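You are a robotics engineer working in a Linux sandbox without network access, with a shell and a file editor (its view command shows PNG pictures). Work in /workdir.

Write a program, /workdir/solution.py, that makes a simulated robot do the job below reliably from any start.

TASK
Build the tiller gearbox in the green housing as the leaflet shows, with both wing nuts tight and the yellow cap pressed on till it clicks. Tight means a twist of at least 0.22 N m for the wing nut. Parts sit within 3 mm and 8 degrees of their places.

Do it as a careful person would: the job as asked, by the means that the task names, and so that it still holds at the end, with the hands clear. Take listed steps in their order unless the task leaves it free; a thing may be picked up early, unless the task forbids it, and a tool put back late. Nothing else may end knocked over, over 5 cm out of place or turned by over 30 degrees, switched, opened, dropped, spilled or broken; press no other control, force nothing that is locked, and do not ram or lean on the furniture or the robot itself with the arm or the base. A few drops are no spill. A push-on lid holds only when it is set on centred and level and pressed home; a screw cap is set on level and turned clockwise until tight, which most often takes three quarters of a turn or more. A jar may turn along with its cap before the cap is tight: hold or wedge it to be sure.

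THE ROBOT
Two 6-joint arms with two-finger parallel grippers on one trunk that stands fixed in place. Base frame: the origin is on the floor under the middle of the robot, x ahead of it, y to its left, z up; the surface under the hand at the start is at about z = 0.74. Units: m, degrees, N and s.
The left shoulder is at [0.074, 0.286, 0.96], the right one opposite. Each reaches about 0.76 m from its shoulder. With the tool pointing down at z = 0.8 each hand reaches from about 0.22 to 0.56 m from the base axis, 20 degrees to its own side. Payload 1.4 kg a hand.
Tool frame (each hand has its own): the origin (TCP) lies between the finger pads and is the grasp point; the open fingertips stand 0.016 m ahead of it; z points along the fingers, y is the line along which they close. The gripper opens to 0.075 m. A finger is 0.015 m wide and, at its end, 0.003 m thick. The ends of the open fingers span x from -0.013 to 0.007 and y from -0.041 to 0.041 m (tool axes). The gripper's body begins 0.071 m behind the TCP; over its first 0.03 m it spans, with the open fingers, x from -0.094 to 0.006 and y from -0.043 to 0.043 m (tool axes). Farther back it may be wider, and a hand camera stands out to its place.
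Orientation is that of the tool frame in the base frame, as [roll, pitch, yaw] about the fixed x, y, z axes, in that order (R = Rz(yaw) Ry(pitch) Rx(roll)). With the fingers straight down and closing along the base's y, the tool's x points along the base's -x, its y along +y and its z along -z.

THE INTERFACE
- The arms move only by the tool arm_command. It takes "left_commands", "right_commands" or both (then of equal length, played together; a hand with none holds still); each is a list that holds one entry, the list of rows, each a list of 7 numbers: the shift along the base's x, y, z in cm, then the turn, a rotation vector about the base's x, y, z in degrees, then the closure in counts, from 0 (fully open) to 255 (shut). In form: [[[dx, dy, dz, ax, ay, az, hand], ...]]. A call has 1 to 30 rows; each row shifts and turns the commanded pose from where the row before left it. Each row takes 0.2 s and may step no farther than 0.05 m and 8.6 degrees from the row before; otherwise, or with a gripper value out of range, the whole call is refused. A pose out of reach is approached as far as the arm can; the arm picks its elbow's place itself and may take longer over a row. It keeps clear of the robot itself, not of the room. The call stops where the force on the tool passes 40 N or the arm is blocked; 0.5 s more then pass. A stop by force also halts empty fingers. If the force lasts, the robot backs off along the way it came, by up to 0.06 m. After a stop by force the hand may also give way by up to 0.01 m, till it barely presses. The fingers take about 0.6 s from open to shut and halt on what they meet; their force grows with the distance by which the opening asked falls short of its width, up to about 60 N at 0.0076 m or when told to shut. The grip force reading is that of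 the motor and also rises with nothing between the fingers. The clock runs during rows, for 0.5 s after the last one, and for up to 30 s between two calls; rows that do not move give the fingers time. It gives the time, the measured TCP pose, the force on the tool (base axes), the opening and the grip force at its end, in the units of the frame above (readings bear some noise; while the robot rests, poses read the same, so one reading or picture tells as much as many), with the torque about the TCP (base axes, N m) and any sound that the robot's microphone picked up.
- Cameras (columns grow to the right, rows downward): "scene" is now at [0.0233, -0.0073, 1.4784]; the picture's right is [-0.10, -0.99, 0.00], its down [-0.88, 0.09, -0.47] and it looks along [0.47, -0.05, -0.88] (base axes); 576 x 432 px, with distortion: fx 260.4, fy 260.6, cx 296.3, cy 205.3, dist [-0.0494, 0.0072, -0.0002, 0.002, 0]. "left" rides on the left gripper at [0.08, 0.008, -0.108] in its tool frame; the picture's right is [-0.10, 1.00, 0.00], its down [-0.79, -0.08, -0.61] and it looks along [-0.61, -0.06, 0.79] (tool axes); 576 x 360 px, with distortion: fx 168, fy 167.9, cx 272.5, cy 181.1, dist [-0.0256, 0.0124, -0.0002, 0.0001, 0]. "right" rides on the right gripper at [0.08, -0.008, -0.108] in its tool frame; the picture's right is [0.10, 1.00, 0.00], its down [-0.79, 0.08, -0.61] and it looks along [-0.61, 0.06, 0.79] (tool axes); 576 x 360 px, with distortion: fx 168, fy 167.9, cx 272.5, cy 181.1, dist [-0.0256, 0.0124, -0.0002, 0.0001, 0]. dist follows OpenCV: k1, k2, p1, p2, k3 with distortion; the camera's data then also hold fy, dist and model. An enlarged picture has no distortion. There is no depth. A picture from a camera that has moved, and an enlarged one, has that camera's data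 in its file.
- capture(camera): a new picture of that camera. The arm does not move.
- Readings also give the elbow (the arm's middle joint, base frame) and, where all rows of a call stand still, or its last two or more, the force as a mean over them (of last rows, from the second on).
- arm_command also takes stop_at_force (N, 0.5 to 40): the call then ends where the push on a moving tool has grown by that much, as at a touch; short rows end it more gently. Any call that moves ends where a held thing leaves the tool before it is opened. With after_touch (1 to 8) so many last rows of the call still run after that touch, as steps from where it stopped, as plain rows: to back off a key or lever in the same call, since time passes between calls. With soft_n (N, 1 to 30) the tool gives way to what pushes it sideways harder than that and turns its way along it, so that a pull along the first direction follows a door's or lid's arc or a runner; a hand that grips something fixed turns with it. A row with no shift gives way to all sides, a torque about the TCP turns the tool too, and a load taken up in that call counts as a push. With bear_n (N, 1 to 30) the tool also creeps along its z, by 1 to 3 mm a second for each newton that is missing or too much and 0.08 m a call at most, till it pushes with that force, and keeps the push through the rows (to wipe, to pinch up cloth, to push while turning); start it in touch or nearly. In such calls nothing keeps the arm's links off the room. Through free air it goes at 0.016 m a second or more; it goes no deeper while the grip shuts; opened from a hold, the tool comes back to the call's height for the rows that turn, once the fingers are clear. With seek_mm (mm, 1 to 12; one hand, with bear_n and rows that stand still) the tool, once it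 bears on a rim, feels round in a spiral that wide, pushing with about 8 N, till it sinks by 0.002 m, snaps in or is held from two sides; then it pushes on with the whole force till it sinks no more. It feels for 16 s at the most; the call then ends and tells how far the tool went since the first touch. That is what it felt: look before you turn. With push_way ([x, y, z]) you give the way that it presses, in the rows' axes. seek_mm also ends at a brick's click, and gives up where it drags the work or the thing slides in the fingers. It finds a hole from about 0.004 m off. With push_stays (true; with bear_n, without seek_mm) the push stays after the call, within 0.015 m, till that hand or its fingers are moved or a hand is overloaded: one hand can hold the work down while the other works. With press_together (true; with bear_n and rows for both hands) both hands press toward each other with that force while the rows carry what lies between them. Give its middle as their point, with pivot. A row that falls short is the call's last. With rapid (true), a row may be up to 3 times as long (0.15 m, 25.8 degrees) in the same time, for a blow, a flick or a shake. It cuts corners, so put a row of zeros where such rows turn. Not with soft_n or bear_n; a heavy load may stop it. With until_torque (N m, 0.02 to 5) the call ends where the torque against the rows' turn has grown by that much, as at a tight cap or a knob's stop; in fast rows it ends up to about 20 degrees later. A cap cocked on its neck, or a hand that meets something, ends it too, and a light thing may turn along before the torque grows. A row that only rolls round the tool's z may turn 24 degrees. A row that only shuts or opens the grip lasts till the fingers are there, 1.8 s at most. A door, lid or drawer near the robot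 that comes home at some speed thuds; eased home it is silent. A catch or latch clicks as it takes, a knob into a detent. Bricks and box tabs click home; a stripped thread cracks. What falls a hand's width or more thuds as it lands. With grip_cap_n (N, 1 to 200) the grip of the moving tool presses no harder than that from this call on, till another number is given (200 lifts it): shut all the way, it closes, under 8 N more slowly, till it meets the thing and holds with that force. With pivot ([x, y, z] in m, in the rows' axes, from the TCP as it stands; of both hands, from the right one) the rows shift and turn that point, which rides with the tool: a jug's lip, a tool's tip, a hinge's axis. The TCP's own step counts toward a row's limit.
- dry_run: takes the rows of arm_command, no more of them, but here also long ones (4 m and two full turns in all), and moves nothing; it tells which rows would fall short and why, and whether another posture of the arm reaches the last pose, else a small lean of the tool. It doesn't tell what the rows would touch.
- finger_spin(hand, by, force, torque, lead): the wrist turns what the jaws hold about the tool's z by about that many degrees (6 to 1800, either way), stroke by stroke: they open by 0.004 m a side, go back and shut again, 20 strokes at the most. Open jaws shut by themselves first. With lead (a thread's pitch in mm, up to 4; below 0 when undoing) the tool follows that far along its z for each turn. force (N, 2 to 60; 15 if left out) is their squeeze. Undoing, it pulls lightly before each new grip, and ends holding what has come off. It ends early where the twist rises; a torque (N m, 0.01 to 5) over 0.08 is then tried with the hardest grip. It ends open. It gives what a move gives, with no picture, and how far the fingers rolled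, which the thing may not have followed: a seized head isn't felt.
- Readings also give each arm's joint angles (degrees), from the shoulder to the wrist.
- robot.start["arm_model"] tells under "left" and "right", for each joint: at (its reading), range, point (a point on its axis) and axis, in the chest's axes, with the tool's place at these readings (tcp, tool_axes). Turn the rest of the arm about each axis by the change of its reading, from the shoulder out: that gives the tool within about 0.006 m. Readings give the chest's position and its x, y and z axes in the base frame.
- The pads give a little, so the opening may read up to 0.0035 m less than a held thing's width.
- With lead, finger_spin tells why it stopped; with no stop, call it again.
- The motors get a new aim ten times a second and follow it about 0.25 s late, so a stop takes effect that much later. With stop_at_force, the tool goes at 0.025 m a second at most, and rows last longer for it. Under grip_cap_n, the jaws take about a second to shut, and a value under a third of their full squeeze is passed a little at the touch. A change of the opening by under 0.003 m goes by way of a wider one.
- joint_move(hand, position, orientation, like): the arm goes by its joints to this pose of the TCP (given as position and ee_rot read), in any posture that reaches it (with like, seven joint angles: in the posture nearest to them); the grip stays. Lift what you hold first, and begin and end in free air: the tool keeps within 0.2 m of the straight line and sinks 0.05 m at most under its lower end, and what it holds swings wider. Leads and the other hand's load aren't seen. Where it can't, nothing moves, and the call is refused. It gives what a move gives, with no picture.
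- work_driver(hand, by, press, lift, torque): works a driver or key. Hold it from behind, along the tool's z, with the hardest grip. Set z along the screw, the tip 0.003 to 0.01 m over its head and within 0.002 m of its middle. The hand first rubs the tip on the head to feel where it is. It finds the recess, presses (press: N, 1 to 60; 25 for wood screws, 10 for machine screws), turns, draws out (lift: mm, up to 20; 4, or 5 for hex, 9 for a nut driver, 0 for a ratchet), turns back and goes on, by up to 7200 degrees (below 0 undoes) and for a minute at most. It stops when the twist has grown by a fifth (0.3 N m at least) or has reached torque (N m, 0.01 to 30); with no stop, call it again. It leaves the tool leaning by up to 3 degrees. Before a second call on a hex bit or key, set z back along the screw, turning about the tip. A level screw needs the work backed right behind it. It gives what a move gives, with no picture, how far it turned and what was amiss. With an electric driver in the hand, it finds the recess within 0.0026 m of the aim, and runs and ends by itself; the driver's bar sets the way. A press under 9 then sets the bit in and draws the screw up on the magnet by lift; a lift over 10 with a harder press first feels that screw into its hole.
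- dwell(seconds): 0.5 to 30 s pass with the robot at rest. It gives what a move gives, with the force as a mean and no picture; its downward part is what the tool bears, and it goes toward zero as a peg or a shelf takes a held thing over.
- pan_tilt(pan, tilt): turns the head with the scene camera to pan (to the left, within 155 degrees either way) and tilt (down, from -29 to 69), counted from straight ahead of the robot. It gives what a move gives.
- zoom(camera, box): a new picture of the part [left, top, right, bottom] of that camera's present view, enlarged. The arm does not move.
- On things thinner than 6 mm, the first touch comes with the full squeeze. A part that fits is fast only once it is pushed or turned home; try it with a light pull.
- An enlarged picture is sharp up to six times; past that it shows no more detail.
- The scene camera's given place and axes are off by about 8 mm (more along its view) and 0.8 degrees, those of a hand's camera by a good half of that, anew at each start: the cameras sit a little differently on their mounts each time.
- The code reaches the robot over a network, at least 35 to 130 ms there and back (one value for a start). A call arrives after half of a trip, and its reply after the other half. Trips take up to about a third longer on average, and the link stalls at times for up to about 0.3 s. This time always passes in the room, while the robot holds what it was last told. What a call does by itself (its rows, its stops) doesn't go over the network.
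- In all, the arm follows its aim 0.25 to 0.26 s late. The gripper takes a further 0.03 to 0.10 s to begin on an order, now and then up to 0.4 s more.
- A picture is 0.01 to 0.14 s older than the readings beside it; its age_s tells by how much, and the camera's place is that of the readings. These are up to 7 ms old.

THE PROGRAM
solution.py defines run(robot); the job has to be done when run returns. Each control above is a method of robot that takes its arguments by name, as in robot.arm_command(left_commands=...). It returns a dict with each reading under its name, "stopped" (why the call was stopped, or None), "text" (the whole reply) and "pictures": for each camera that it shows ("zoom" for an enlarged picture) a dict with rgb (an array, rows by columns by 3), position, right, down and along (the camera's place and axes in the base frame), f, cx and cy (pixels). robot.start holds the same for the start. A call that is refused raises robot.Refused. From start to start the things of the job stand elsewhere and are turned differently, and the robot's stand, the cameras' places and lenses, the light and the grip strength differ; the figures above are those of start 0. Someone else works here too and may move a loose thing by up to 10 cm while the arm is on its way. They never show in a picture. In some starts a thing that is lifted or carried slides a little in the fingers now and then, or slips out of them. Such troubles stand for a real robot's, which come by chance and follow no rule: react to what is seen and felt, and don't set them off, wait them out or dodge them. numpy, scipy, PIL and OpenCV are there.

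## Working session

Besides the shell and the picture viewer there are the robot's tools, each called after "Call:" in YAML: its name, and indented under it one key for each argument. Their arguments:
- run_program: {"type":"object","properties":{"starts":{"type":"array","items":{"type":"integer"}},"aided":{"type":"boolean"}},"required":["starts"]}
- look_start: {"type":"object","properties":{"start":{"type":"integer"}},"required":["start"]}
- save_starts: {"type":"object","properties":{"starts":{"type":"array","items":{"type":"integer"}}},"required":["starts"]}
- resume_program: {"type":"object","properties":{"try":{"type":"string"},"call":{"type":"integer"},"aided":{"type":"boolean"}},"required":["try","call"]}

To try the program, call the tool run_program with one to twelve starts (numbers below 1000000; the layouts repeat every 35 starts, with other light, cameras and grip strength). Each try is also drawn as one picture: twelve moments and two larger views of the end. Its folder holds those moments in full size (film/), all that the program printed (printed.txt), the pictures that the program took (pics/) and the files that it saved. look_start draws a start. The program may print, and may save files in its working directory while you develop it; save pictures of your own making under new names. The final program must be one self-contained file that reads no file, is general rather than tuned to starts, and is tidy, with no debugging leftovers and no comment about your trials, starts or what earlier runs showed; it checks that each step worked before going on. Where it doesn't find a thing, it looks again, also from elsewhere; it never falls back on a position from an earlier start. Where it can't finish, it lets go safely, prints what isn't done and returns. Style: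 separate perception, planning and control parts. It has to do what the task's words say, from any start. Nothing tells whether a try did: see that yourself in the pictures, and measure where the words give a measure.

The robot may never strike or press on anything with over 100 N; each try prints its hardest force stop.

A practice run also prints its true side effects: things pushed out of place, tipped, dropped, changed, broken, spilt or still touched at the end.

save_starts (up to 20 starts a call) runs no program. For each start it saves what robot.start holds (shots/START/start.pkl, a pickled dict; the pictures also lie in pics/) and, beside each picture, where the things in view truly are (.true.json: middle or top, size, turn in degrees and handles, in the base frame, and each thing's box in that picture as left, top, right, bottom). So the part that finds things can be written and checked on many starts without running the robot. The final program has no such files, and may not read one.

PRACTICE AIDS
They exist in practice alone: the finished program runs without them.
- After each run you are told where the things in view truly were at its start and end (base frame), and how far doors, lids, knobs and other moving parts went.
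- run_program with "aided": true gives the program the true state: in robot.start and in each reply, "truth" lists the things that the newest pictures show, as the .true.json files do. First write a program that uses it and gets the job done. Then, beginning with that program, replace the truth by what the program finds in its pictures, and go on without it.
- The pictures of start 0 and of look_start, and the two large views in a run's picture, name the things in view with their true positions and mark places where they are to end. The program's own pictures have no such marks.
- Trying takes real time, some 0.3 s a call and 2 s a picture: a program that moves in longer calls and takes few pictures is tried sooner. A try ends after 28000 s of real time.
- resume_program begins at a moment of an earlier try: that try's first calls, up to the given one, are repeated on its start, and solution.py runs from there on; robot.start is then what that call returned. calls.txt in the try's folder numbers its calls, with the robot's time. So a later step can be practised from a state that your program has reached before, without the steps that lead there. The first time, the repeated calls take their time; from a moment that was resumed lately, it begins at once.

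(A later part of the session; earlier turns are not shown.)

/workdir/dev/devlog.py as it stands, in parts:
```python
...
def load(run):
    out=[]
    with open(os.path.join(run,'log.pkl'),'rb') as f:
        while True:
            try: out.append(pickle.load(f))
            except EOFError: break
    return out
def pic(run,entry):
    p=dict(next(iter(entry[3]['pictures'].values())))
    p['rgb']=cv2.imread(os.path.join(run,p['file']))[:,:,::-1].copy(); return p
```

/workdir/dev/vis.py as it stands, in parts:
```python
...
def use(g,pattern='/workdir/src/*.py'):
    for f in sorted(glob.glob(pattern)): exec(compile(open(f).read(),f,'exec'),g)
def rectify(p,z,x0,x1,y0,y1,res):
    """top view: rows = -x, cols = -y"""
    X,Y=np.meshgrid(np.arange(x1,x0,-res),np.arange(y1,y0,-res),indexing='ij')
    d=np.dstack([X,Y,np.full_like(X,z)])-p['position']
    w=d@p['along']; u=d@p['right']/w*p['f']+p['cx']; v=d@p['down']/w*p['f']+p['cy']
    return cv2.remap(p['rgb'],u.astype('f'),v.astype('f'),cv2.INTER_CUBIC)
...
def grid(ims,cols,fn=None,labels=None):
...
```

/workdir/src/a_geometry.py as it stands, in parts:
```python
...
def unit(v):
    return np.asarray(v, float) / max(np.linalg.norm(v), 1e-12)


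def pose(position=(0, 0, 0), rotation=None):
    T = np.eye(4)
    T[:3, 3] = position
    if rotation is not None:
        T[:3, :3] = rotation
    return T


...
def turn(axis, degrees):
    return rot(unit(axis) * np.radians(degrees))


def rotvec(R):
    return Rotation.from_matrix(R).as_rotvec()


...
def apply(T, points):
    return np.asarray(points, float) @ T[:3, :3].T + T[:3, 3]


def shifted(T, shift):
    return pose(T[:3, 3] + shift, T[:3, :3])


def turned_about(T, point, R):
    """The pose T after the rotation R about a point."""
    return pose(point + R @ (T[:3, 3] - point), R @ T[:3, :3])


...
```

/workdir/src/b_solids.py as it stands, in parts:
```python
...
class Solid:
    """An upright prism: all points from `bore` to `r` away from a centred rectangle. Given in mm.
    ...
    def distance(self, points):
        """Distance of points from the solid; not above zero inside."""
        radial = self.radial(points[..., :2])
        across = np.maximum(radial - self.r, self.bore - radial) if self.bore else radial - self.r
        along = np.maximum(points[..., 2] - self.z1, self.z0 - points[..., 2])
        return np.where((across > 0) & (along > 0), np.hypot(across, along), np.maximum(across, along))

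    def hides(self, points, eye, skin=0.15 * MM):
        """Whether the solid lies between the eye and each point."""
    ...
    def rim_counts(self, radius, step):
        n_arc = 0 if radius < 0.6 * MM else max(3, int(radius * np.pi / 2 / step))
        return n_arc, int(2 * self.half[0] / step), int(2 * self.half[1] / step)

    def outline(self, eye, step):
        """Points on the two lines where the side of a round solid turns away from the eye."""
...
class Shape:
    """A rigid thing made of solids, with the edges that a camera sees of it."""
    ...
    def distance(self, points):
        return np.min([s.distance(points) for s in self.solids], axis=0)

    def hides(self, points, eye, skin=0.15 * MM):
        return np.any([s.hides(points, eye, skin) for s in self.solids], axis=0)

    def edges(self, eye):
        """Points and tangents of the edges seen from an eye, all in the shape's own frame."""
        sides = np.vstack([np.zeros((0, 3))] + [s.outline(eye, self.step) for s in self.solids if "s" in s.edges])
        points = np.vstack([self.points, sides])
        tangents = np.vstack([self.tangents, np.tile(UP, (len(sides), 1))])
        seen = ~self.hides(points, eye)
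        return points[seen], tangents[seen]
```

View /workdir/view/a.png

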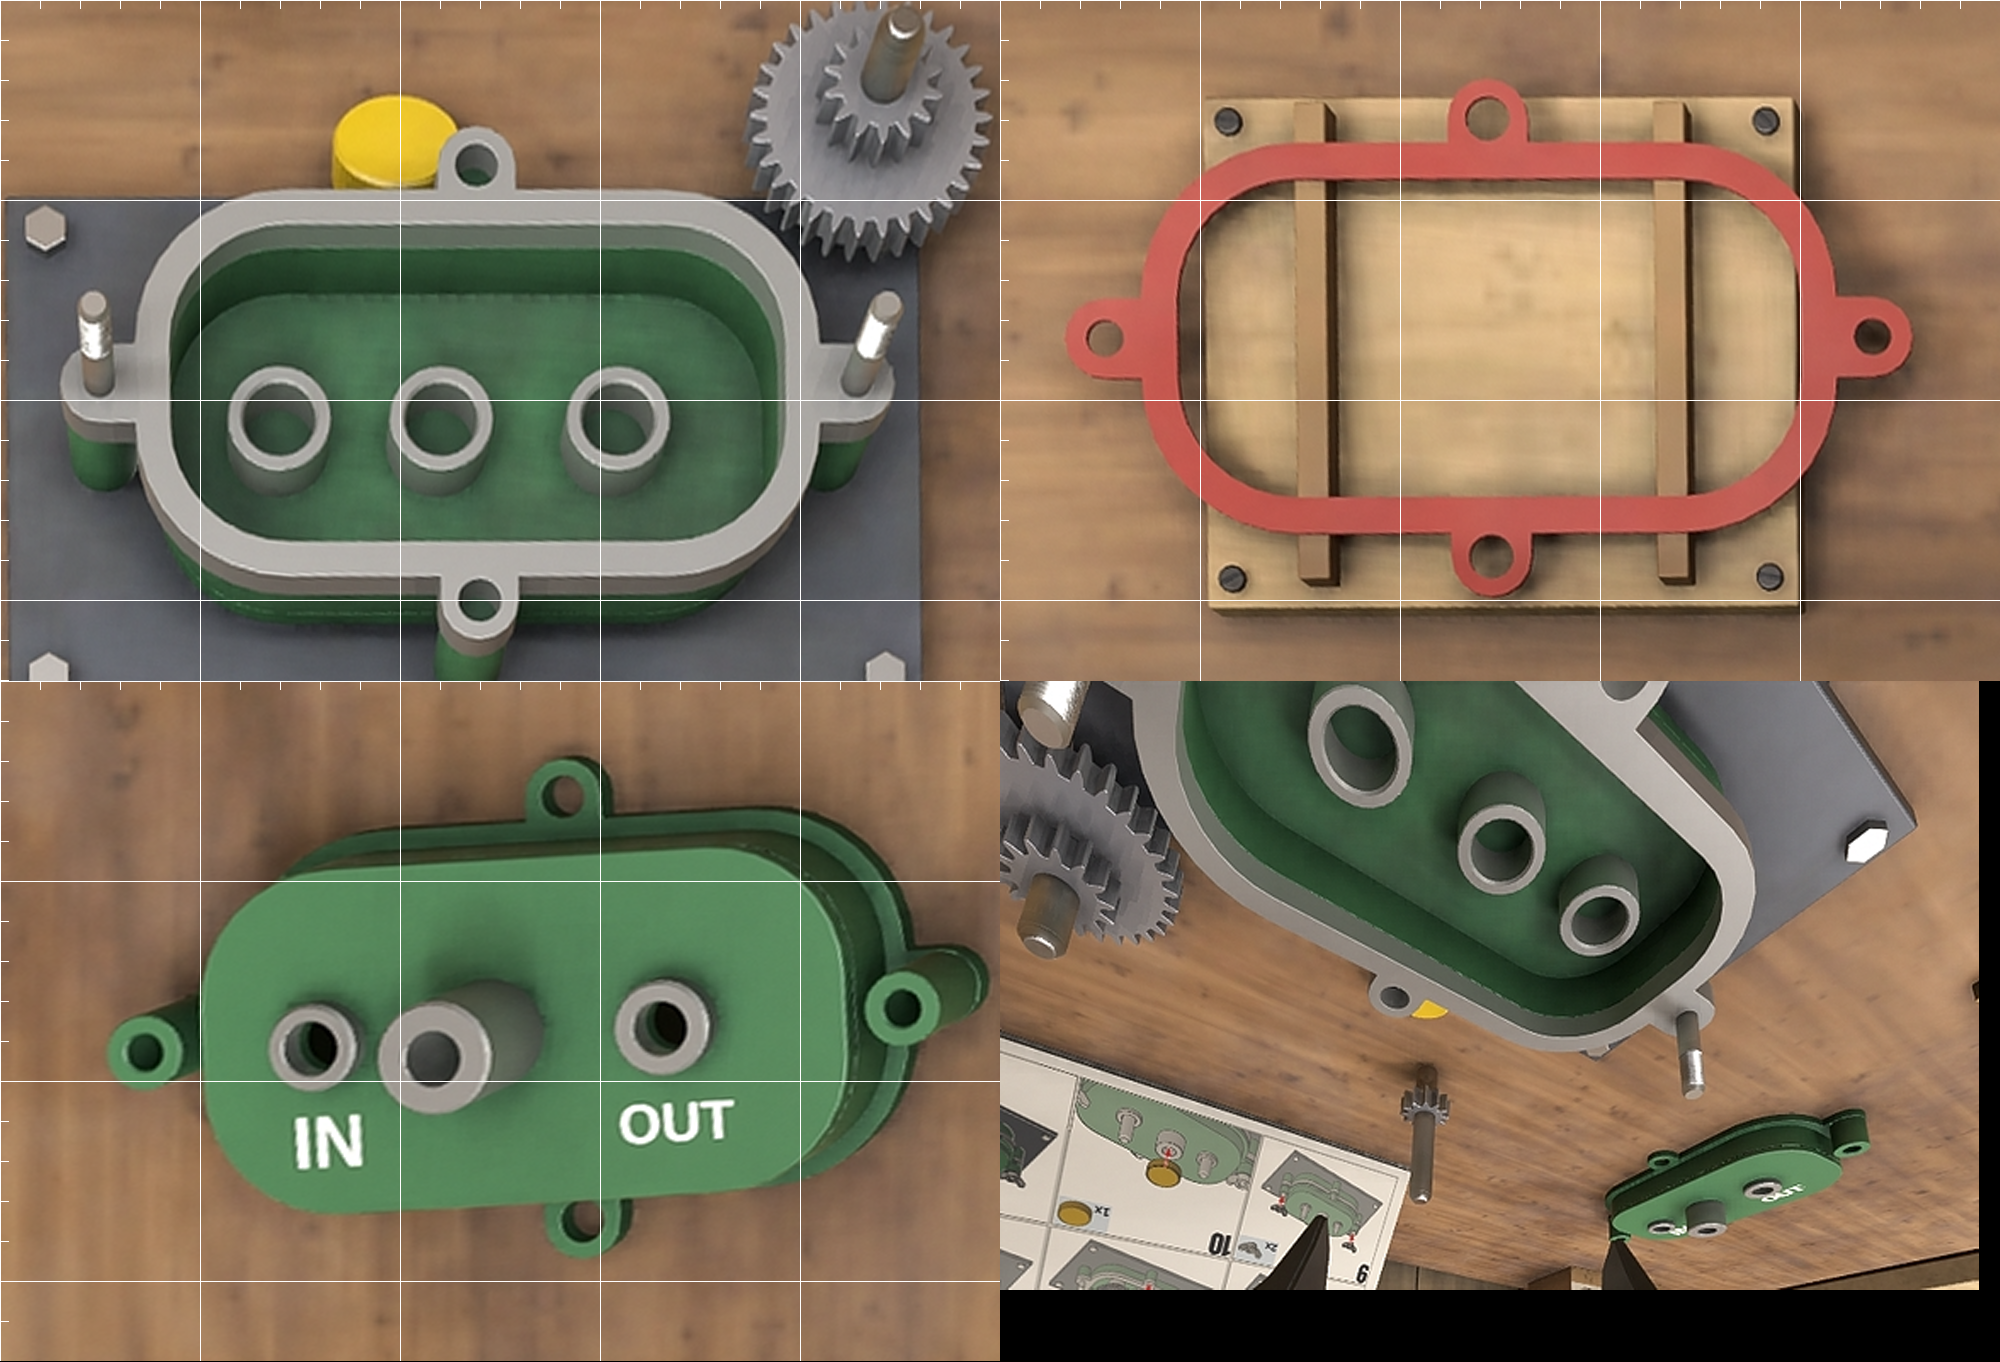

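```bash
cd /workdir; cat > src/d_vision.py <<'E'


# ======================================================================================
# Perception: fitting shapes to pictures
# ======================================================================================

class View:
    """An undistorted picture, the pose of its camera and its edges."""

    BINS = 8

    def __init__(self, picture, camera_pose=None):
        self.rgb = np.ascontiguousarray(picture["rgb"], np.uint8)
        self.f, self.centre = picture["f"], np.array([picture["cx"], picture["cy"]])
        self.size = np.array(self.rgb.shape[1::-1])
        self.pose = stated_pose(picture) if camera_pose is None else camera_pose
        self.smooth = cv2.GaussianBlur(self.rgb.astype(np.float32), (0, 0), 0.9)
        tone = np.sqrt(self.smooth * (110 / max(np.median(self.smooth), 50)) + 12) * 22
        self.gx = cv2.Sobel(tone, cv2.CV_32F, 1, 0, scale=1 / 8)
        self.gy = cv2.Sobel(tone, cv2.CV_32F, 0, 1, scale=1 / 8)
        self.blockers = []
        self._maps = {}

    @property
    def eye(self):
        return self.pose[:3, 3]

    def project(self, points):
        p = apply(inv(self.pose), points)
        return p[..., :2] / np.maximum(p[..., 2:], 1e-3) * self.f + self.centre

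    def rays(self, pixels):
        d = (np.asarray(pixels, float) - self.centre) / self.f
        return np.concatenate([d, np.ones(d.shape[:-1] + (1,))], -1) @ self.pose[:3, :3].T

    def on_level(self, pixels, z):
        rays = self.rays(pixels)
        return self.eye + rays * ((z - self.eye[2]) / rays[..., 2:])

    def inside(self, pixels, margin=3):
        return np.all((pixels > margin) & (pixels < self.size - 1 - margin), axis=-1)

    def scale_at(self, point):
        """Pixels per metre."""
        return self.f / max(apply(inv(self.pose), point)[2], 0.02)

    def sees(self, points, but=None):
        """Which points lie in the picture and behind none of the known things."""
        seen = self.inside(self.project(points)) & (apply(inv(self.pose), points)[:, 2] > 0.02)
        for shape, T in self.blockers:
            if T is not but and seen.any():
                back = inv(T)
                seen[seen] = ~shape.hides(apply(back, points[seen]), apply(back, self.eye))
        return seen

    def edges_of(self, shape, T, but=None):
        """Visible edge points of a posed shape, their pixels and their normals in the picture."""
        points, tangents = shape.edges(apply(inv(T), self.eye))
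        points, tangents = apply(T, points), tangents @ T[:3, :3].T
        seen = self.sees(points, but)
        points, tangents = points[seen], tangents[seen]
        pixels = self.project(points)
        along = self.project(points + tangents * 0.1 * MM) - pixels
        along /= np.maximum(np.linalg.norm(along, axis=1, keepdims=True), 1e-9)
        return points, pixels, np.c_[-along[:, 1], along[:, 0]]

    def colours(self, pixels):
        p = np.asarray(pixels, np.float32).reshape(-1, 1, 2)
        return cv2.remap(self.smooth, p, None, cv2.INTER_LINEAR, borderMode=cv2.BORDER_REPLICATE)[:, 0]

    def edge_candidates(self, pixels, normals, span, keep=4):
        """Offsets along each normal at which an edge runs the right way, and how clear each one is."""
        offsets = np.arange(-span - 1, span + 2)
        tangents = np.c_[normals[:, 1], -normals[:, 0]]
        line = pixels[:, None] + offsets[None, :, None] * normals[:, None]
        gx = gy = 0
        for side in (-1.5, 0, 1.5):
            where = (line + side * tangents[:, None]).astype(np.float32)
            gx = gx + cv2.remap(self.gx, where, None, cv2.INTER_LINEAR) / 3
            gy = gy + cv2.remap(self.gy, where, None, cv2.INTER_LINEAR) / 3
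        nx, ny = normals[:, 0, None, None], normals[:, 1, None, None]
        across = np.linalg.norm(gx * nx + gy * ny, axis=2)
        along = np.linalg.norm(gx * ny - gy * nx, axis=2)
        before, here, after = across[:, :-2], across[:, 1:-1], across[:, 2:]
        peak = (here >= before) & (here > after)
        strength = np.where(peak, np.maximum(here - 1.5 * along[:, 1:-1], 0), 0)
        place = offsets[1:-1] + np.clip(0.5 * (after - before) / np.maximum(2 * here - before - after, 1e-6), -1, 1)
        best = np.argsort(-strength, axis=1)[:, :keep]
        return np.take_along_axis(place, best, 1), clearness(np.take_along_axis(strength, best, 1))

    def direction_maps(self, shrink):
        """For each edge direction, how clearly such an edge passes near each pixel of the shrunk picture."""
        if shrink not in self._maps:
            if 0 not in self._maps:
                xx, xy, yy = (self.gx ** 2).sum(2), (self.gx * self.gy).sum(2), (self.gy ** 2).sum(2)
                strength = np.sqrt(np.hypot(xx - yy, 2 * xy))
                ridge = np.maximum(strength - 0.75 * cv2.GaussianBlur(strength, (0, 0), 2.5), 0)
                self._maps[0] = clearness(2.5 * ridge), 0.5 * np.arctan2(2 * xy, xx - yy)
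            clear, direction = self._maps[0]
            maps = []
            for k in range(self.BINS):
                agree = np.clip(2 * np.cos(2 * (direction - k * np.pi / self.BINS)) - 0.85, 0, 1)
                spread = cv2.dilate((clear * agree).astype(np.float32), np.ones((2 * (shrink // 2) + 1,) * 2))
                maps.append(cv2.GaussianBlur(spread, (0, 0), 0.55 * shrink)[::shrink, ::shrink])
            maps = np.array(maps)
            self._maps[shrink] = maps - np.array([cv2.blur(m, (11, 11)) for m in maps]) * 0.7
        return self._maps[shrink]

    def shift_scores(self, pixels, normals, span, shrink):
        """How well edge points match at each shift of up to span pixels, in steps of shrink."""
        maps, n = self.direction_maps(shrink), int(np.ceil(span / shrink))
        bins = np.round(np.arctan2(normals[:, 1], normals[:, 0]) / np.pi * self.BINS).astype(int) % self.BINS
        height, width = maps.shape[1:]
        scores = np.zeros((2 * n + 1, 2 * n + 1), np.float32)
        for (u, v), k in zip(np.round(pixels / shrink).astype(int).tolist(), bins.tolist()):
            u0, u1, v0, v1 = max(u - n, 0), min(u + n + 1, width), max(v - n, 0), min(v + n + 1, height)
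            if u0 < u1 and v0 < v1:
                scores[v0 - v + n:v1 - v + n, u0 - u + n:u1 - u + n] += maps[k, v0:v1, u0:u1]
        return scores / max(len(pixels), 12)


def stated_pose(picture):
    u, _, vt = np.linalg.svd(np.c_[picture["right"], picture["down"], picture["along"]])
    return pose(picture["position"], u @ vt)


def clearness(strength):
    """Edge strength squashed to 0..1, with grain and wood pattern near 0."""
    excess = np.maximum(strength - 1.2, 0)
    return excess / (excess + 2.5)


class Fit:
    """A pose found in pictures, the share of the expected edges that were there, and its uncertainty."""

    def __init__(self, T, score=0.0, count=0, spread=np.full(6, np.inf)):
        self.T, self.score, self.count, self.spread = T, score, count, spread


def freedom(shift_mm, turn_degrees):
    """Expected error of a guessed pose: three shifts and three turns about the frame's axes."""
    return np.r_[np.broadcast_to(shift_mm, 3) * MM, np.radians(np.broadcast_to(turn_degrees, 3))]


def refine(views, shape, T, sigma, spans=(6, 3, 2), guess=None, but=None):
    """Move a posed shape until its edges lie on edges of the pictures; sigma ties it to the guess."""
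    guess = T if guess is None else guess
    tie = np.diag(1 / sigma ** 2)
    score, count, information = 0.0, 0, tie
    for span in spans:
        middle = apply(T, shape.middle)
        rows, places, clears = [], [], []
        for view in views:
            points, pixels, normals = view.edges_of(shape, T, but)
            if len(points):
                place, clear = view.edge_candidates(pixels, normals, span)
                p = apply(inv(view.pose), points)
                slope = np.c_[normals, -(normals * p[:, :2]).sum(1) / p[:, 2]] * view.f / p[:, 2:]
                slope = slope @ view.pose[:3, :3].T
                rows.append(np.c_[slope, np.cross(points - middle, slope)])
                places.append(place)
                clears.append(clear)
        if sum(map(len, rows)) < 10:
            return Fit(T)
        J, place, clear = np.vstack(rows), np.vstack(places), np.vstack(clears)
        off = np.r_[middle - apply(guess, shape.middle), rotvec(T[:3, :3] @ guess[:3, :3].T)]
        step, index = np.zeros(6), np.arange(len(J))
        for width in np.geomspace(span * 0.7, max(span * 0.3, 0.8), 6):
            miss = place - (J @ step)[:, None]
            weights = clear / (1 + (miss / width) ** 2) ** 2
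            best = weights.argmax(1)
            weight = weights[index, best] * 0.5 / width ** 2
            information = J.T @ (J * weight[:, None]) + tie
            step = np.linalg.solve(information, J.T @ (weight * place[index, best]) - tie @ off)
        miss = place - (J @ step)[:, None]
        score, count = float(np.mean(np.max(clear * np.exp(-(miss / 1.3) ** 2), axis=1))), len(J)
        T = shifted(turned_about(T, middle, rot(step[3:])), step[:3])
    return Fit(T, score, count, np.sqrt(np.diag(np.linalg.inv(information))))


def shift_guesses(view, shape, T, within, keep=3, normal=None, most=250):
    """The best placements of a shape shifted by up to `within` in a plane, square to the view if none is given."""
    points, pixels, normals = view.edges_of(shape, T)
    if len(points) < 10:
        return []
    middle = points.mean(0)
    scale = view.scale_at(middle)
    shrink = int(np.clip(round(scale * 0.7 * MM), 1, 4))
    thin = max(1, len(points) // most)
    scores = view.shift_scores(pixels[::thin], normals[::thin], within * scale, shrink)
    peaks = np.argwhere(scores == ndimage.maximum_filter(scores, 5))
    peaks = peaks[np.argsort(-scores[tuple(peaks.T)])[:keep]]
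    normal = unit(middle - view.eye) if normal is None else normal
    guesses = []
    for v, u in peaks:
        ray = view.rays(view.project(middle) + (np.array([u, v]) - len(scores) // 2) * shrink)
        target = view.eye + ray * ((middle - view.eye) @ normal) / (ray @ normal)
        guesses.append((float(scores[v, u]), shifted(T, target - middle)))
    return guesses


def locate(view, shape, guesses, within, sigma, keep=3, normal=None):
    """Search a picture for a shape round some guessed poses and return the best fit."""
    found = [g for T in guesses for g in shift_guesses(view, shape, T, within, keep, normal)]
    fits = [refine([view], shape, T, sigma) for _, T in sorted(found, key=lambda g: -g[0])[:keep]]
    return max(fits, key=lambda fit: fit.score * min(fit.count, 40), default=Fit(guesses[0]))
E
cat >> dev/vis.py <<'E'
def overlay(view,items,scale=1,crop=None):
    im=cv2.resize(view.rgb,None,fx=scale,fy=scale,interpolation=cv2.INTER_CUBIC) if scale!=1 else view.rgb.copy()
    cols=[(255,0,255),(0,255,255),(255,0,0),(0,255,0),(0,0,255),(255,255,0)]
    allp=[]
    for k,(shape,T) in enumerate(items):
        _,px,_=view.edges_of(shape,T,T); allp.append(px)
        for u,v in px: cv2.circle(im,(int(((u+.5)*scale-.5)*16),int(((v+.5)*scale-.5)*16)),10,cols[k%6],-1,cv2.LINE_AA,4)
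    if crop is not None and len(allp[0]):
        c=((allp[0].min(0)+allp[0].max(0))/2*scale).astype(int); w,h=crop
        x=int(np.clip(c[0]-w//2,0,max(im.shape[1]-w,0))); y=int(np.clip(c[1]-h//2,0,max(im.shape[0]-h,0))); im=im[y:y+h,x:x+w]
    return im
E
cat > dev/modelfit.py <<'E'
from vis import *
use(globals(),'/workdir/src/[a-d]_*.py')
def samples(solids,ref,eye,step=1.5*MM):
    P=[];Tn=[];own=[];dz=[]
    for k,(s,s0) in enumerate(zip(solids,ref)):
        for key in 'tbij':
            if key not in s.edges: continue
            rad,rad0=(s.r,s0.r) if key in 'tb' else (s.bore,s0.bore)
            if rad0<=0: continue
            z=s.z1 if key in 'ti' else s.z0
            p,t=s.rim(rad,z,step,s0.rim_counts(rad0,step)); P.append(p);Tn.append(t); own+=[k]*len(p); dz+=[-1 if key in 'ti' else 1]*len(p)
        if 's' in s.edges and len(s0.outline(eye[1],step)):
            n=len(s0.outline(eye[1],step))//2
            p=s.outline(eye[0],(s.z1-s.z0)/(n+0.5))
            if len(p)!=2*n: p=s0.outline(eye[1],step)
            P.append(p);Tn.append(np.tile(UP,(len(p),1))); own+=[k]*len(p); dz+=[0]*len(p)
    return np.vstack(P),np.vstack(Tn),np.array(own),np.array(dz)
def fit_model(build,par,free,obs,spans=(6,4,3,2,2),sig=None,psig=3.0):
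    """obs: list of [view,T]; T is refined in place."""
    par=dict(par); par0=dict(par); sig=freedom(20,10) if sig is None else sig
    T0=[o[1].copy() for o in obs]
    for span in spans:
        ref=build(par); sh=Shape(ref); nf=len(free); n=nf+6*len(obs); Js=[];pl=[];cl=[]
        for k,(v,T) in enumerate(obs):
            eye=apply(inv(T),v.eye); P,Tn,own,dz=samples(ref,ref,(eye,eye))
            ok=~sh.hides(P,eye)&v.sees(apply(T,P))
            Q=P.copy(); Q[:,2]+=dz*0.3*MM
            for j,s in enumerate(ref): ok&=(own==j)|(s.distance(Q)>-0.1*MM)
            W=apply(T,P[ok]); px=v.project(W); al=v.project(W+Tn[ok]@T[:3,:3].T*1e-4)-px; al/=np.linalg.norm(al,axis=1,keepdims=True); nr=np.c_[-al[:,1],al[:,0]]
            place,clear=v.edge_candidates(px,nr,span)
            J=np.zeros((len(px),n))
            for j,name in enumerate(free):
                q=dict(par); q[name]+=0.01
                J[:,j]=((v.project(apply(T,samples(build(q),ref,(eye,eye))[0][ok]))-px)*nr).sum(1)/0.01
            p=apply(inv(v.pose),W); sl=(np.c_[nr,-(nr*p[:,:2]).sum(1)/p[:,2]]*v.f/p[:,2:])@v.pose[:3,:3].T
            J[:,nf+6*k:nf+6*k+6]=np.c_[sl,np.cross(W-T[:3,3],sl)]
            Js.append(J);pl.append(place);cl.append(clear)
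        J=np.vstack(Js);place=np.vstack(pl);clear=np.vstack(cl)
        tie=np.diag(np.r_[np.full(nf,1/psig**2),np.tile(1/sig**2,len(obs))])
        off=np.r_[[par[k]-par0[k] for k in free],np.concatenate([np.r_[o[1][:3,3]-t[:3,3],rotvec(o[1][:3,:3]@t[:3,:3].T)] for o,t in zip(obs,T0)])]
        st=np.zeros(n); idx=np.arange(len(J))
        for width in np.geomspace(span*.7,max(span*.3,.8),6):
            miss=place-(J@st)[:,None]; w=clear/(1+(miss/width)**2)**2; b=w.argmax(1); w=w[idx,b]/width**2
            H=J.T@(J*w[:,None])+tie; st=np.linalg.solve(H,J.T@(w*place[idx,b])-tie@off)
        for j,name in enumerate(free): par[name]+=st[j]
        for k,o in enumerate(obs):
            d=st[nf+6*k:nf+6*k+6]; o[1]=shifted(turned_about(o[1],o[1][:3,3],rot(d[3:])),d[:3])
    sd=np.sqrt(np.diag(np.linalg.inv(H)))
    print(' '.join(f'{k}={par[k]:.2f}({sd[j]:.2f})' for j,k in enumerate(free)))
    return par
E
cat > dev/fit_housing.py <<'E'
from modelfit import *
import pickle
def build(p):
    h=(p['L']-p['R'],p['W']-p['R']); z=p['z']
    S=[Solid(p['R'],p['zg'],z,half=h,bore=p['R']-p['band'],edges='tbij'),
       Solid(p['R']-p['wall'],8,p['zg'],half=h,bore=p['R']-p['band'],edges=''),
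       Solid(0.5,0,p['zp'],half=(p['pL'],p['pW']),edges='t')]
    for k in 'abc': S.append(Solid(p['br'],p['zf'],p['zb'],at=(p[k],0),bore=p['bi'],edges='tis'))
    for s in (1,-1):
        S+=[Solid(p['lr'],p['zg'],z,at=(s*p['sx'],0),edges='tb'),Solid(p['lr'],p['zg'],z,at=(0,s*p['dy']),bore=p['di'],edges='tbi'),
            Solid(0.5,p['zg'],z,at=(s*(p['sx']+p['L']-1)/2,0),half=((p['sx']-p['L']+1)/2,p['lr']-.5),edges=''),
            Solid(p['sr'],z,p['zs'],at=(s*p['sx'],0),edges='s'),Solid(p['st'],p['zs'],p['zt'],at=(s*p['sx'],0),edges='t'),
            Solid(p['cr'],8,p['zg'],at=(s*p['sx'],0),edges='s'),Solid(p['cr'],8,p['zg'],at=(0,s*p['dy']),edges='s')]
    return S
par=dict(L=85.5,W=48,R=37,band=9,z=42,zg=33,wall=3,zp=8,pL=117,pW=70,a=-49.5,b=-9,c=34.5,br=12.6,bi=9.6,zb=24,zf=12,lr=9.5,sx=95,dy=54,di=5.3,sr=4,zs=74,st=3,zt=75,cr=8)
run='runs/005_start0'; L=load(run)
T=pose((0.4235,-0.064,0.74),turn(UP,-90))
obs=[]
sh=Shape(build(par))
for n in [4]+list(range(19,48,2))+list(range(95,114,2)):
    v=View(pic(run,L[n]))
    f=locate(v,sh,[turned_about(T,apply(T,sh.middle),turn(UP,a)) for a in (-5,-2.5,0,2.5,5)],0.03,freedom(20,8),keep=4)
    f=refine([v],sh,f.T,freedom(20,8),spans=(10,6,4,3))
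    print(n,round(f.score,2),f.count,f.T[:3,3],np.degrees(rotvec(f.T[:3,:3]@T[:3,:3].T)))
    obs.append([v,f.T,f.score,n])
good=[o[:2] for o in sorted(obs,key=lambda o:-o[2])[:14]]
par=fit_model(build,par,[k for k in par if k not in('z','zf','sx','wall','zs')],good,spans=(10,10,8,6,4,3,2,2))
sh=Shape(build(par))
grid([overlay(o[0],[(sh,o[1])],1.6) for o in good[:4]],2,'view/a.png')
E
cd /workdir && time PYTHONPATH=dev python3 dev/fit_housing.py
```

```text
Traceback (most recent call last):
  File "/workdir/dev/fit_housing.py", line 1, in <module>
    from modelfit import *
  File "/workdir/dev/modelfit.py", line 1, in <module>
    from vis import *
  File "/workdir/dev/vis.py", line 1, in <module>
    import sys,glob,numpy as np,cv2,json
ModuleNotFoundError: No module named 'cv2'

real	0m0.207s
user	0m0.261s
sys	0m0.028s
```

View /workdir/view/a.png

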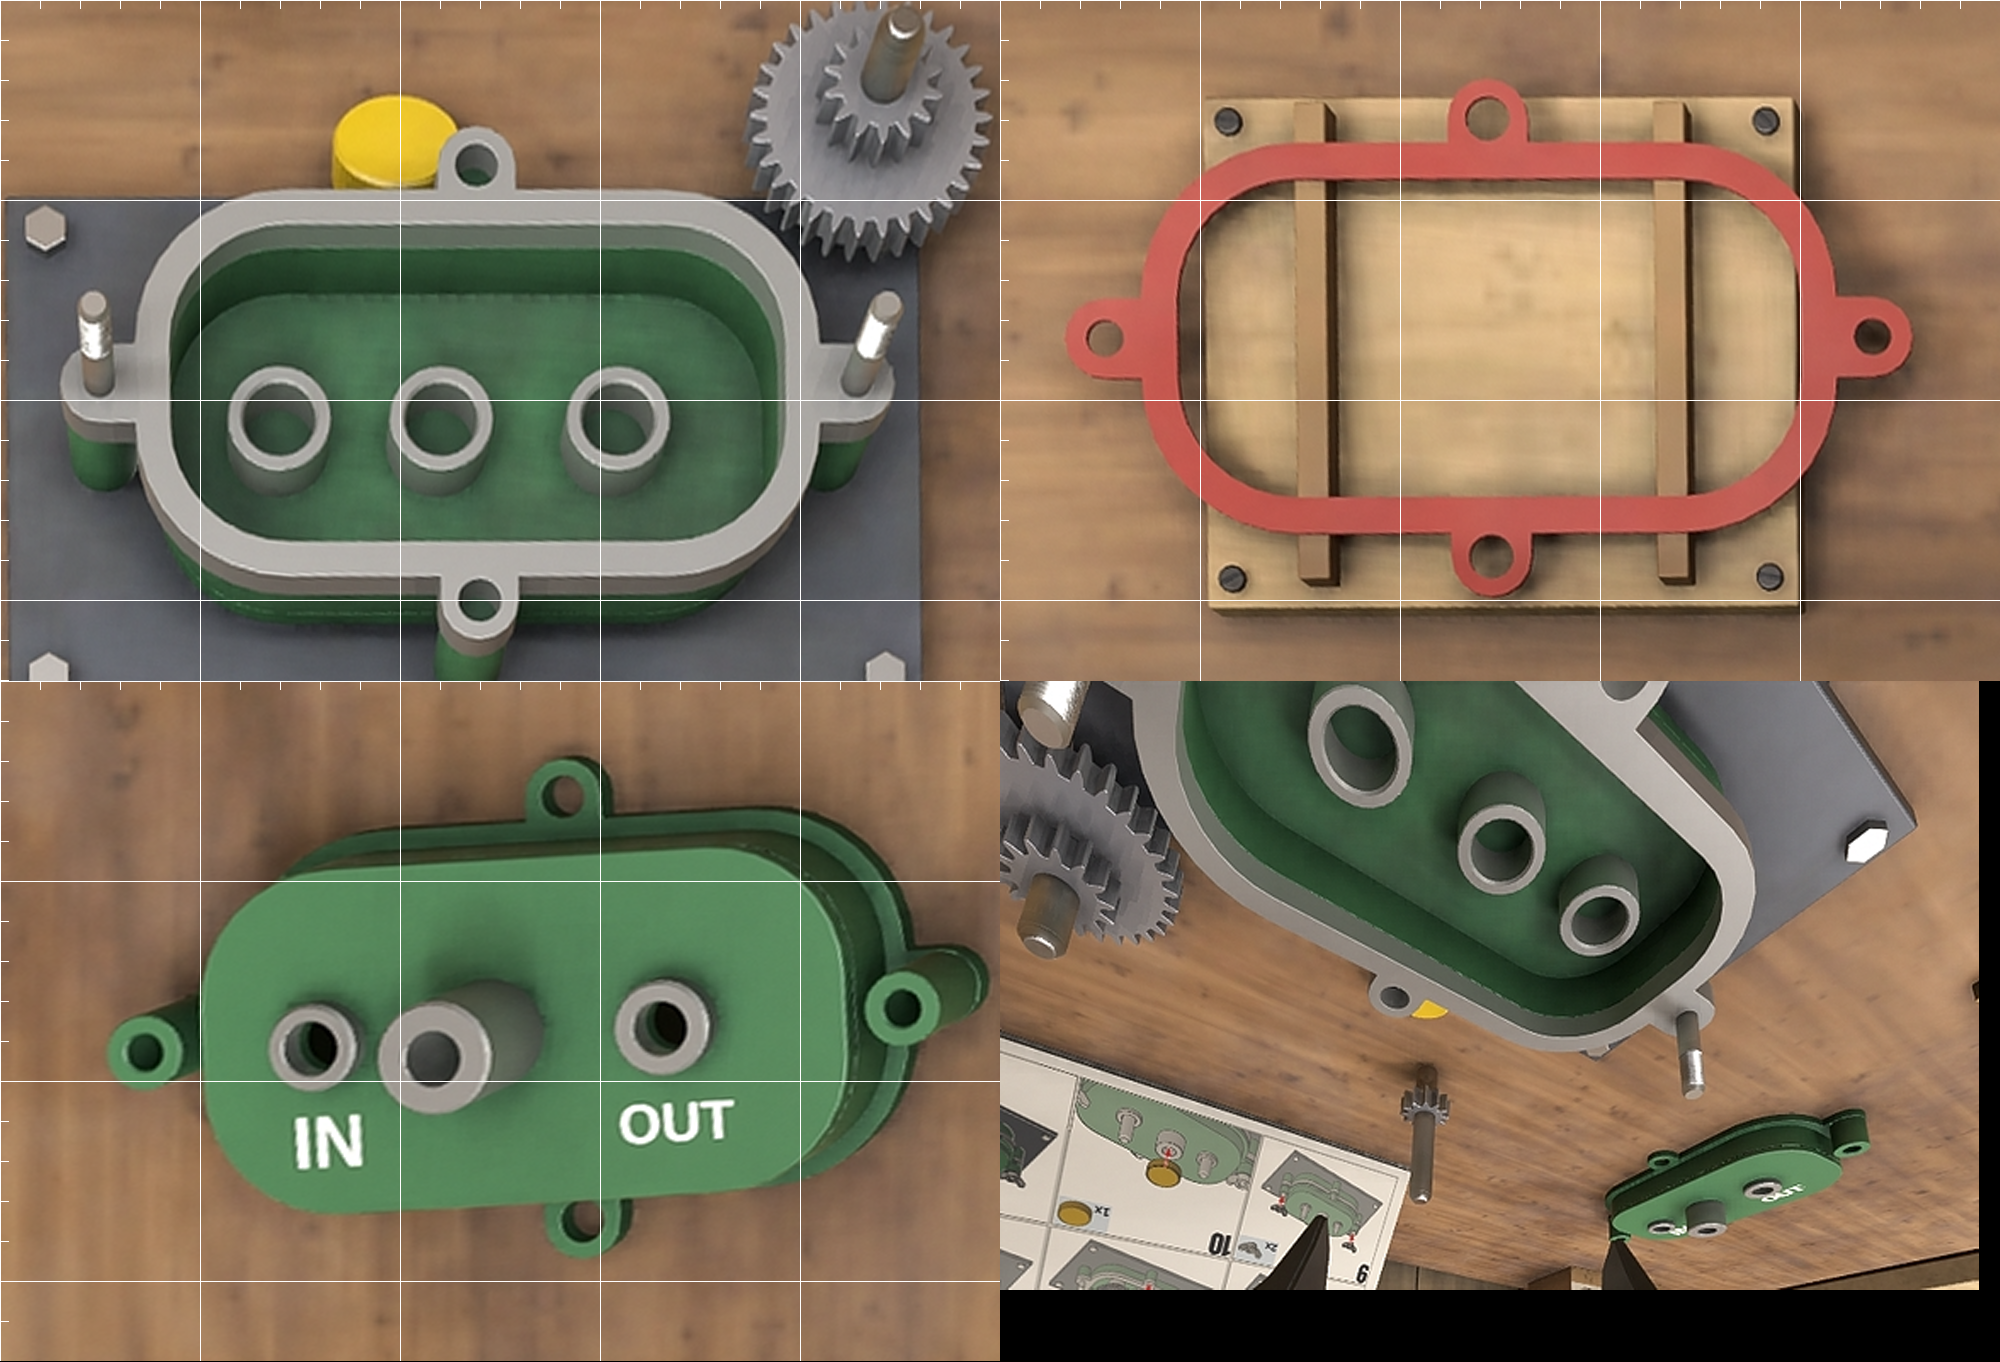

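```bash
cd /workdir && rm -f view/*.png; time python3 dev/fit_housing.py
```

```text
4 0.55 1939 [ 0.421 -0.064  0.741] [ 0.566 -0.97   0.201]
19 0.52 1680 [ 0.421 -0.072  0.745] [-1.433 -0.327  2.268]
21 0.53 1686 [ 0.421 -0.072  0.745] [-1.633  0.807  2.195]
23 0.55 1745 [ 0.422 -0.073  0.746] [-0.817  0.374  2.166]
25 0.49 1758 [ 0.422 -0.075  0.744] [-0.984 -0.051  2.026]
27 0.52 1585 [ 0.421 -0.074  0.745] [-0.538  0.234  2.266]
29 0.48 1522 [ 0.421 -0.072  0.747] [-1.667  1.331  2.589]
31 0.57 1574 [ 0.421 -0.071  0.747] [-1.592  0.772  2.64 ]
33 0.57 1561 [ 0.425 -0.073  0.745] [-1.957 -0.555  1.228]
35 0.58 1240 [ 0.425 -0.075  0.745] [-2.298 -0.44   0.589]
37 0.56 1572 [ 0.424 -0.075  0.745] [-2.039  0.06   1.447]
39 0.39 1744 [ 0.423 -0.071  0.74 ] [ 1.43  -1.656  2.158]
41 0.55 1646 [ 0.423 -0.072  0.746] [-0.777 -0.816  1.933]
43 0.51 1689 [ 0.422 -0.074  0.748] [-1.752  0.048  2.241]
45 0.36 1707 [ 0.425 -0.074  0.736] [-1.042 -1.482  2.233]
47 0.53 1686 [ 0.423 -0.072  0.746] [-1.181 -0.332  2.081]
95 0.5 1645 [ 0.42  -0.081  0.746] [-2.101 -1.215  0.449]
97 0.52 1512 [ 0.421 -0.082  0.749] [-2.363 -1.28   0.357]
99 0.52 1552 [ 0.419 -0.082  0.746] [-2.507 -1.327  0.613]
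101 0.5 1597 [ 0.423 -0.08   0.746] [-1.992 -1.158  0.589]
103 0.49 1650 [ 0.426 -0.082  0.748] [-2.042 -0.968  0.803]
105 0.49 1701 [ 0.426 -0.082  0.748] [-2.029 -0.955  0.864]
107 0.52 1514 [ 0.41  -0.071  0.734] [-0.833 -0.285  0.583]
109 0.53 1609 [ 0.422 -0.079  0.747] [-1.935 -0.976  0.672]
111 0.18 1712 [ 0.439 -0.078  0.749] [ 1.303 -5.083  0.252]
113 0.5 1529 [ 0.41  -0.072  0.737] [-0.594  0.318  0.578]
L=86.04(0.02) W=48.33(0.01) R=38.77(0.04) band=8.78(0.01) zg=32.18(0.02) zp=6.07(0.05) pL=119.96(0.04) pW=68.28(0.02) a=-49.56(0.02) b=-7.98(0.02) c=37.57(0.02) br=13.21(0.01) bi=9.34(0.01) zb=25.87(0.03) lr=9.69(0.01) dy=54.34(0.02) di=5.21(0.02) sr=3.91(0.01) st=2.90(0.03) zt=75.45(0.06) cr=8.85(0.03)
real	1m3.964s
user	1m4.968s
sys	0m1.056s
```

View /workdir/view/a.png

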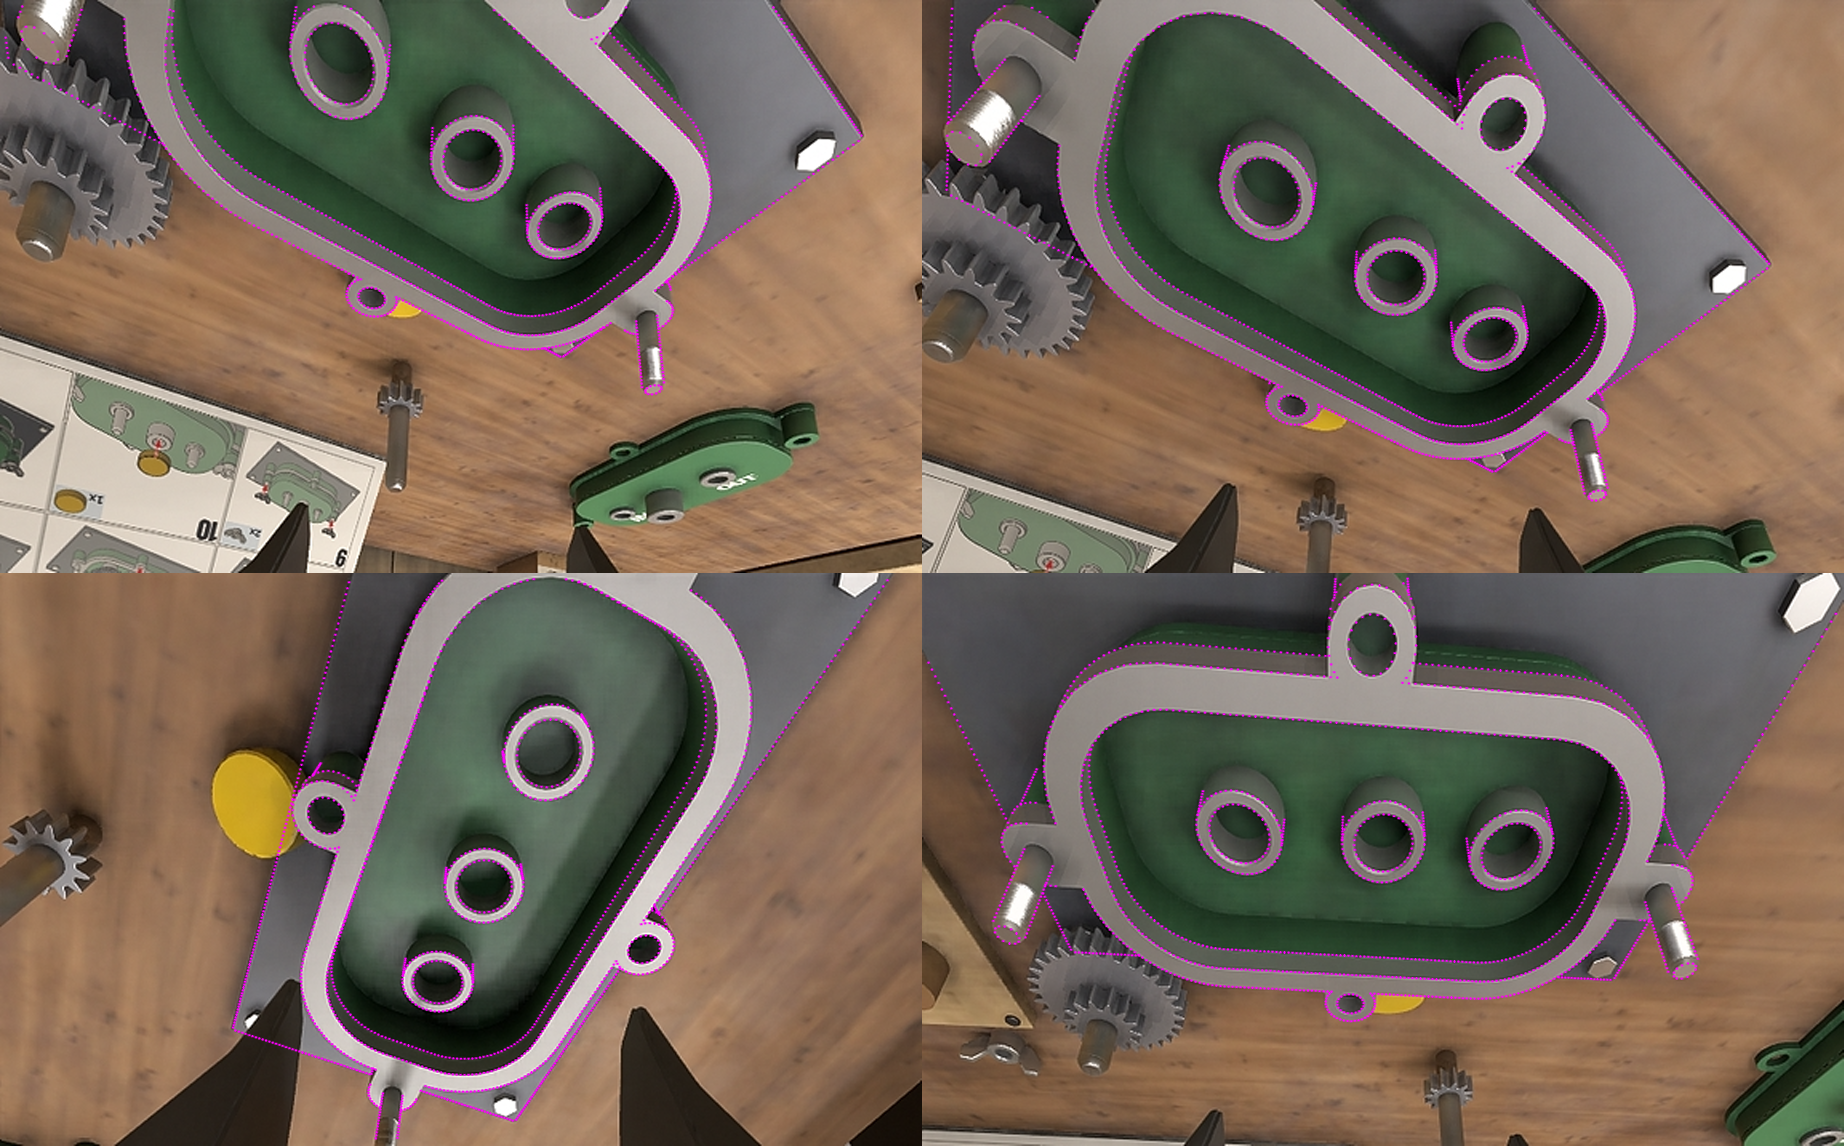

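```bash
cd /workdir && rm -f view/*.png; cat > dev/t1.py <<'E'
from modelfit import *
run='runs/005_start0'; L=load(run)
ims=[]
for n,box in ((64,(200,40,380,350)),(68,(120,10,440,340)),(72,(140,20,440,340)),(60,(200,100,380,280)),(88,(180,100,380,280)),(82,(170,50,370,260)),(78,(200,80,380,280)),(80,(200,80,380,280))):
    im=pic(run,L[n])['rgb'][box[1]:box[3],box[0]:box[2]]; s=min(480/im.shape[0],480/im.shape[1]); ims.append(cv2.resize(im,None,fx=s,fy=s,interpolation=cv2.INTER_CUBIC))
for r,n,box in (('003_start2','010',(440,200,576,330)),('003_start2','007',(150,160,240,230))):
    im=cv2.imread(f'runs/{r}/pics/{n}_zoom.png')[box[1]:box[3],box[0]:box[2],::-1]; s=min(480/im.shape[0],480/im.shape[1]); ims.append(cv2.resize(im,None,fx=s,fy=s,interpolation=cv2.INTER_CUBIC))
for r,n in (('003_start11','011'),('003_start15','006')):
    im=cv2.imread(f'runs/{r}/pics/{n}_zoom.png')[:,96:,::-1]; ims.append(im)
grid(ims,4,'view/a.png')
E
python3 dev/t1.py
```

```text
(no output)
```

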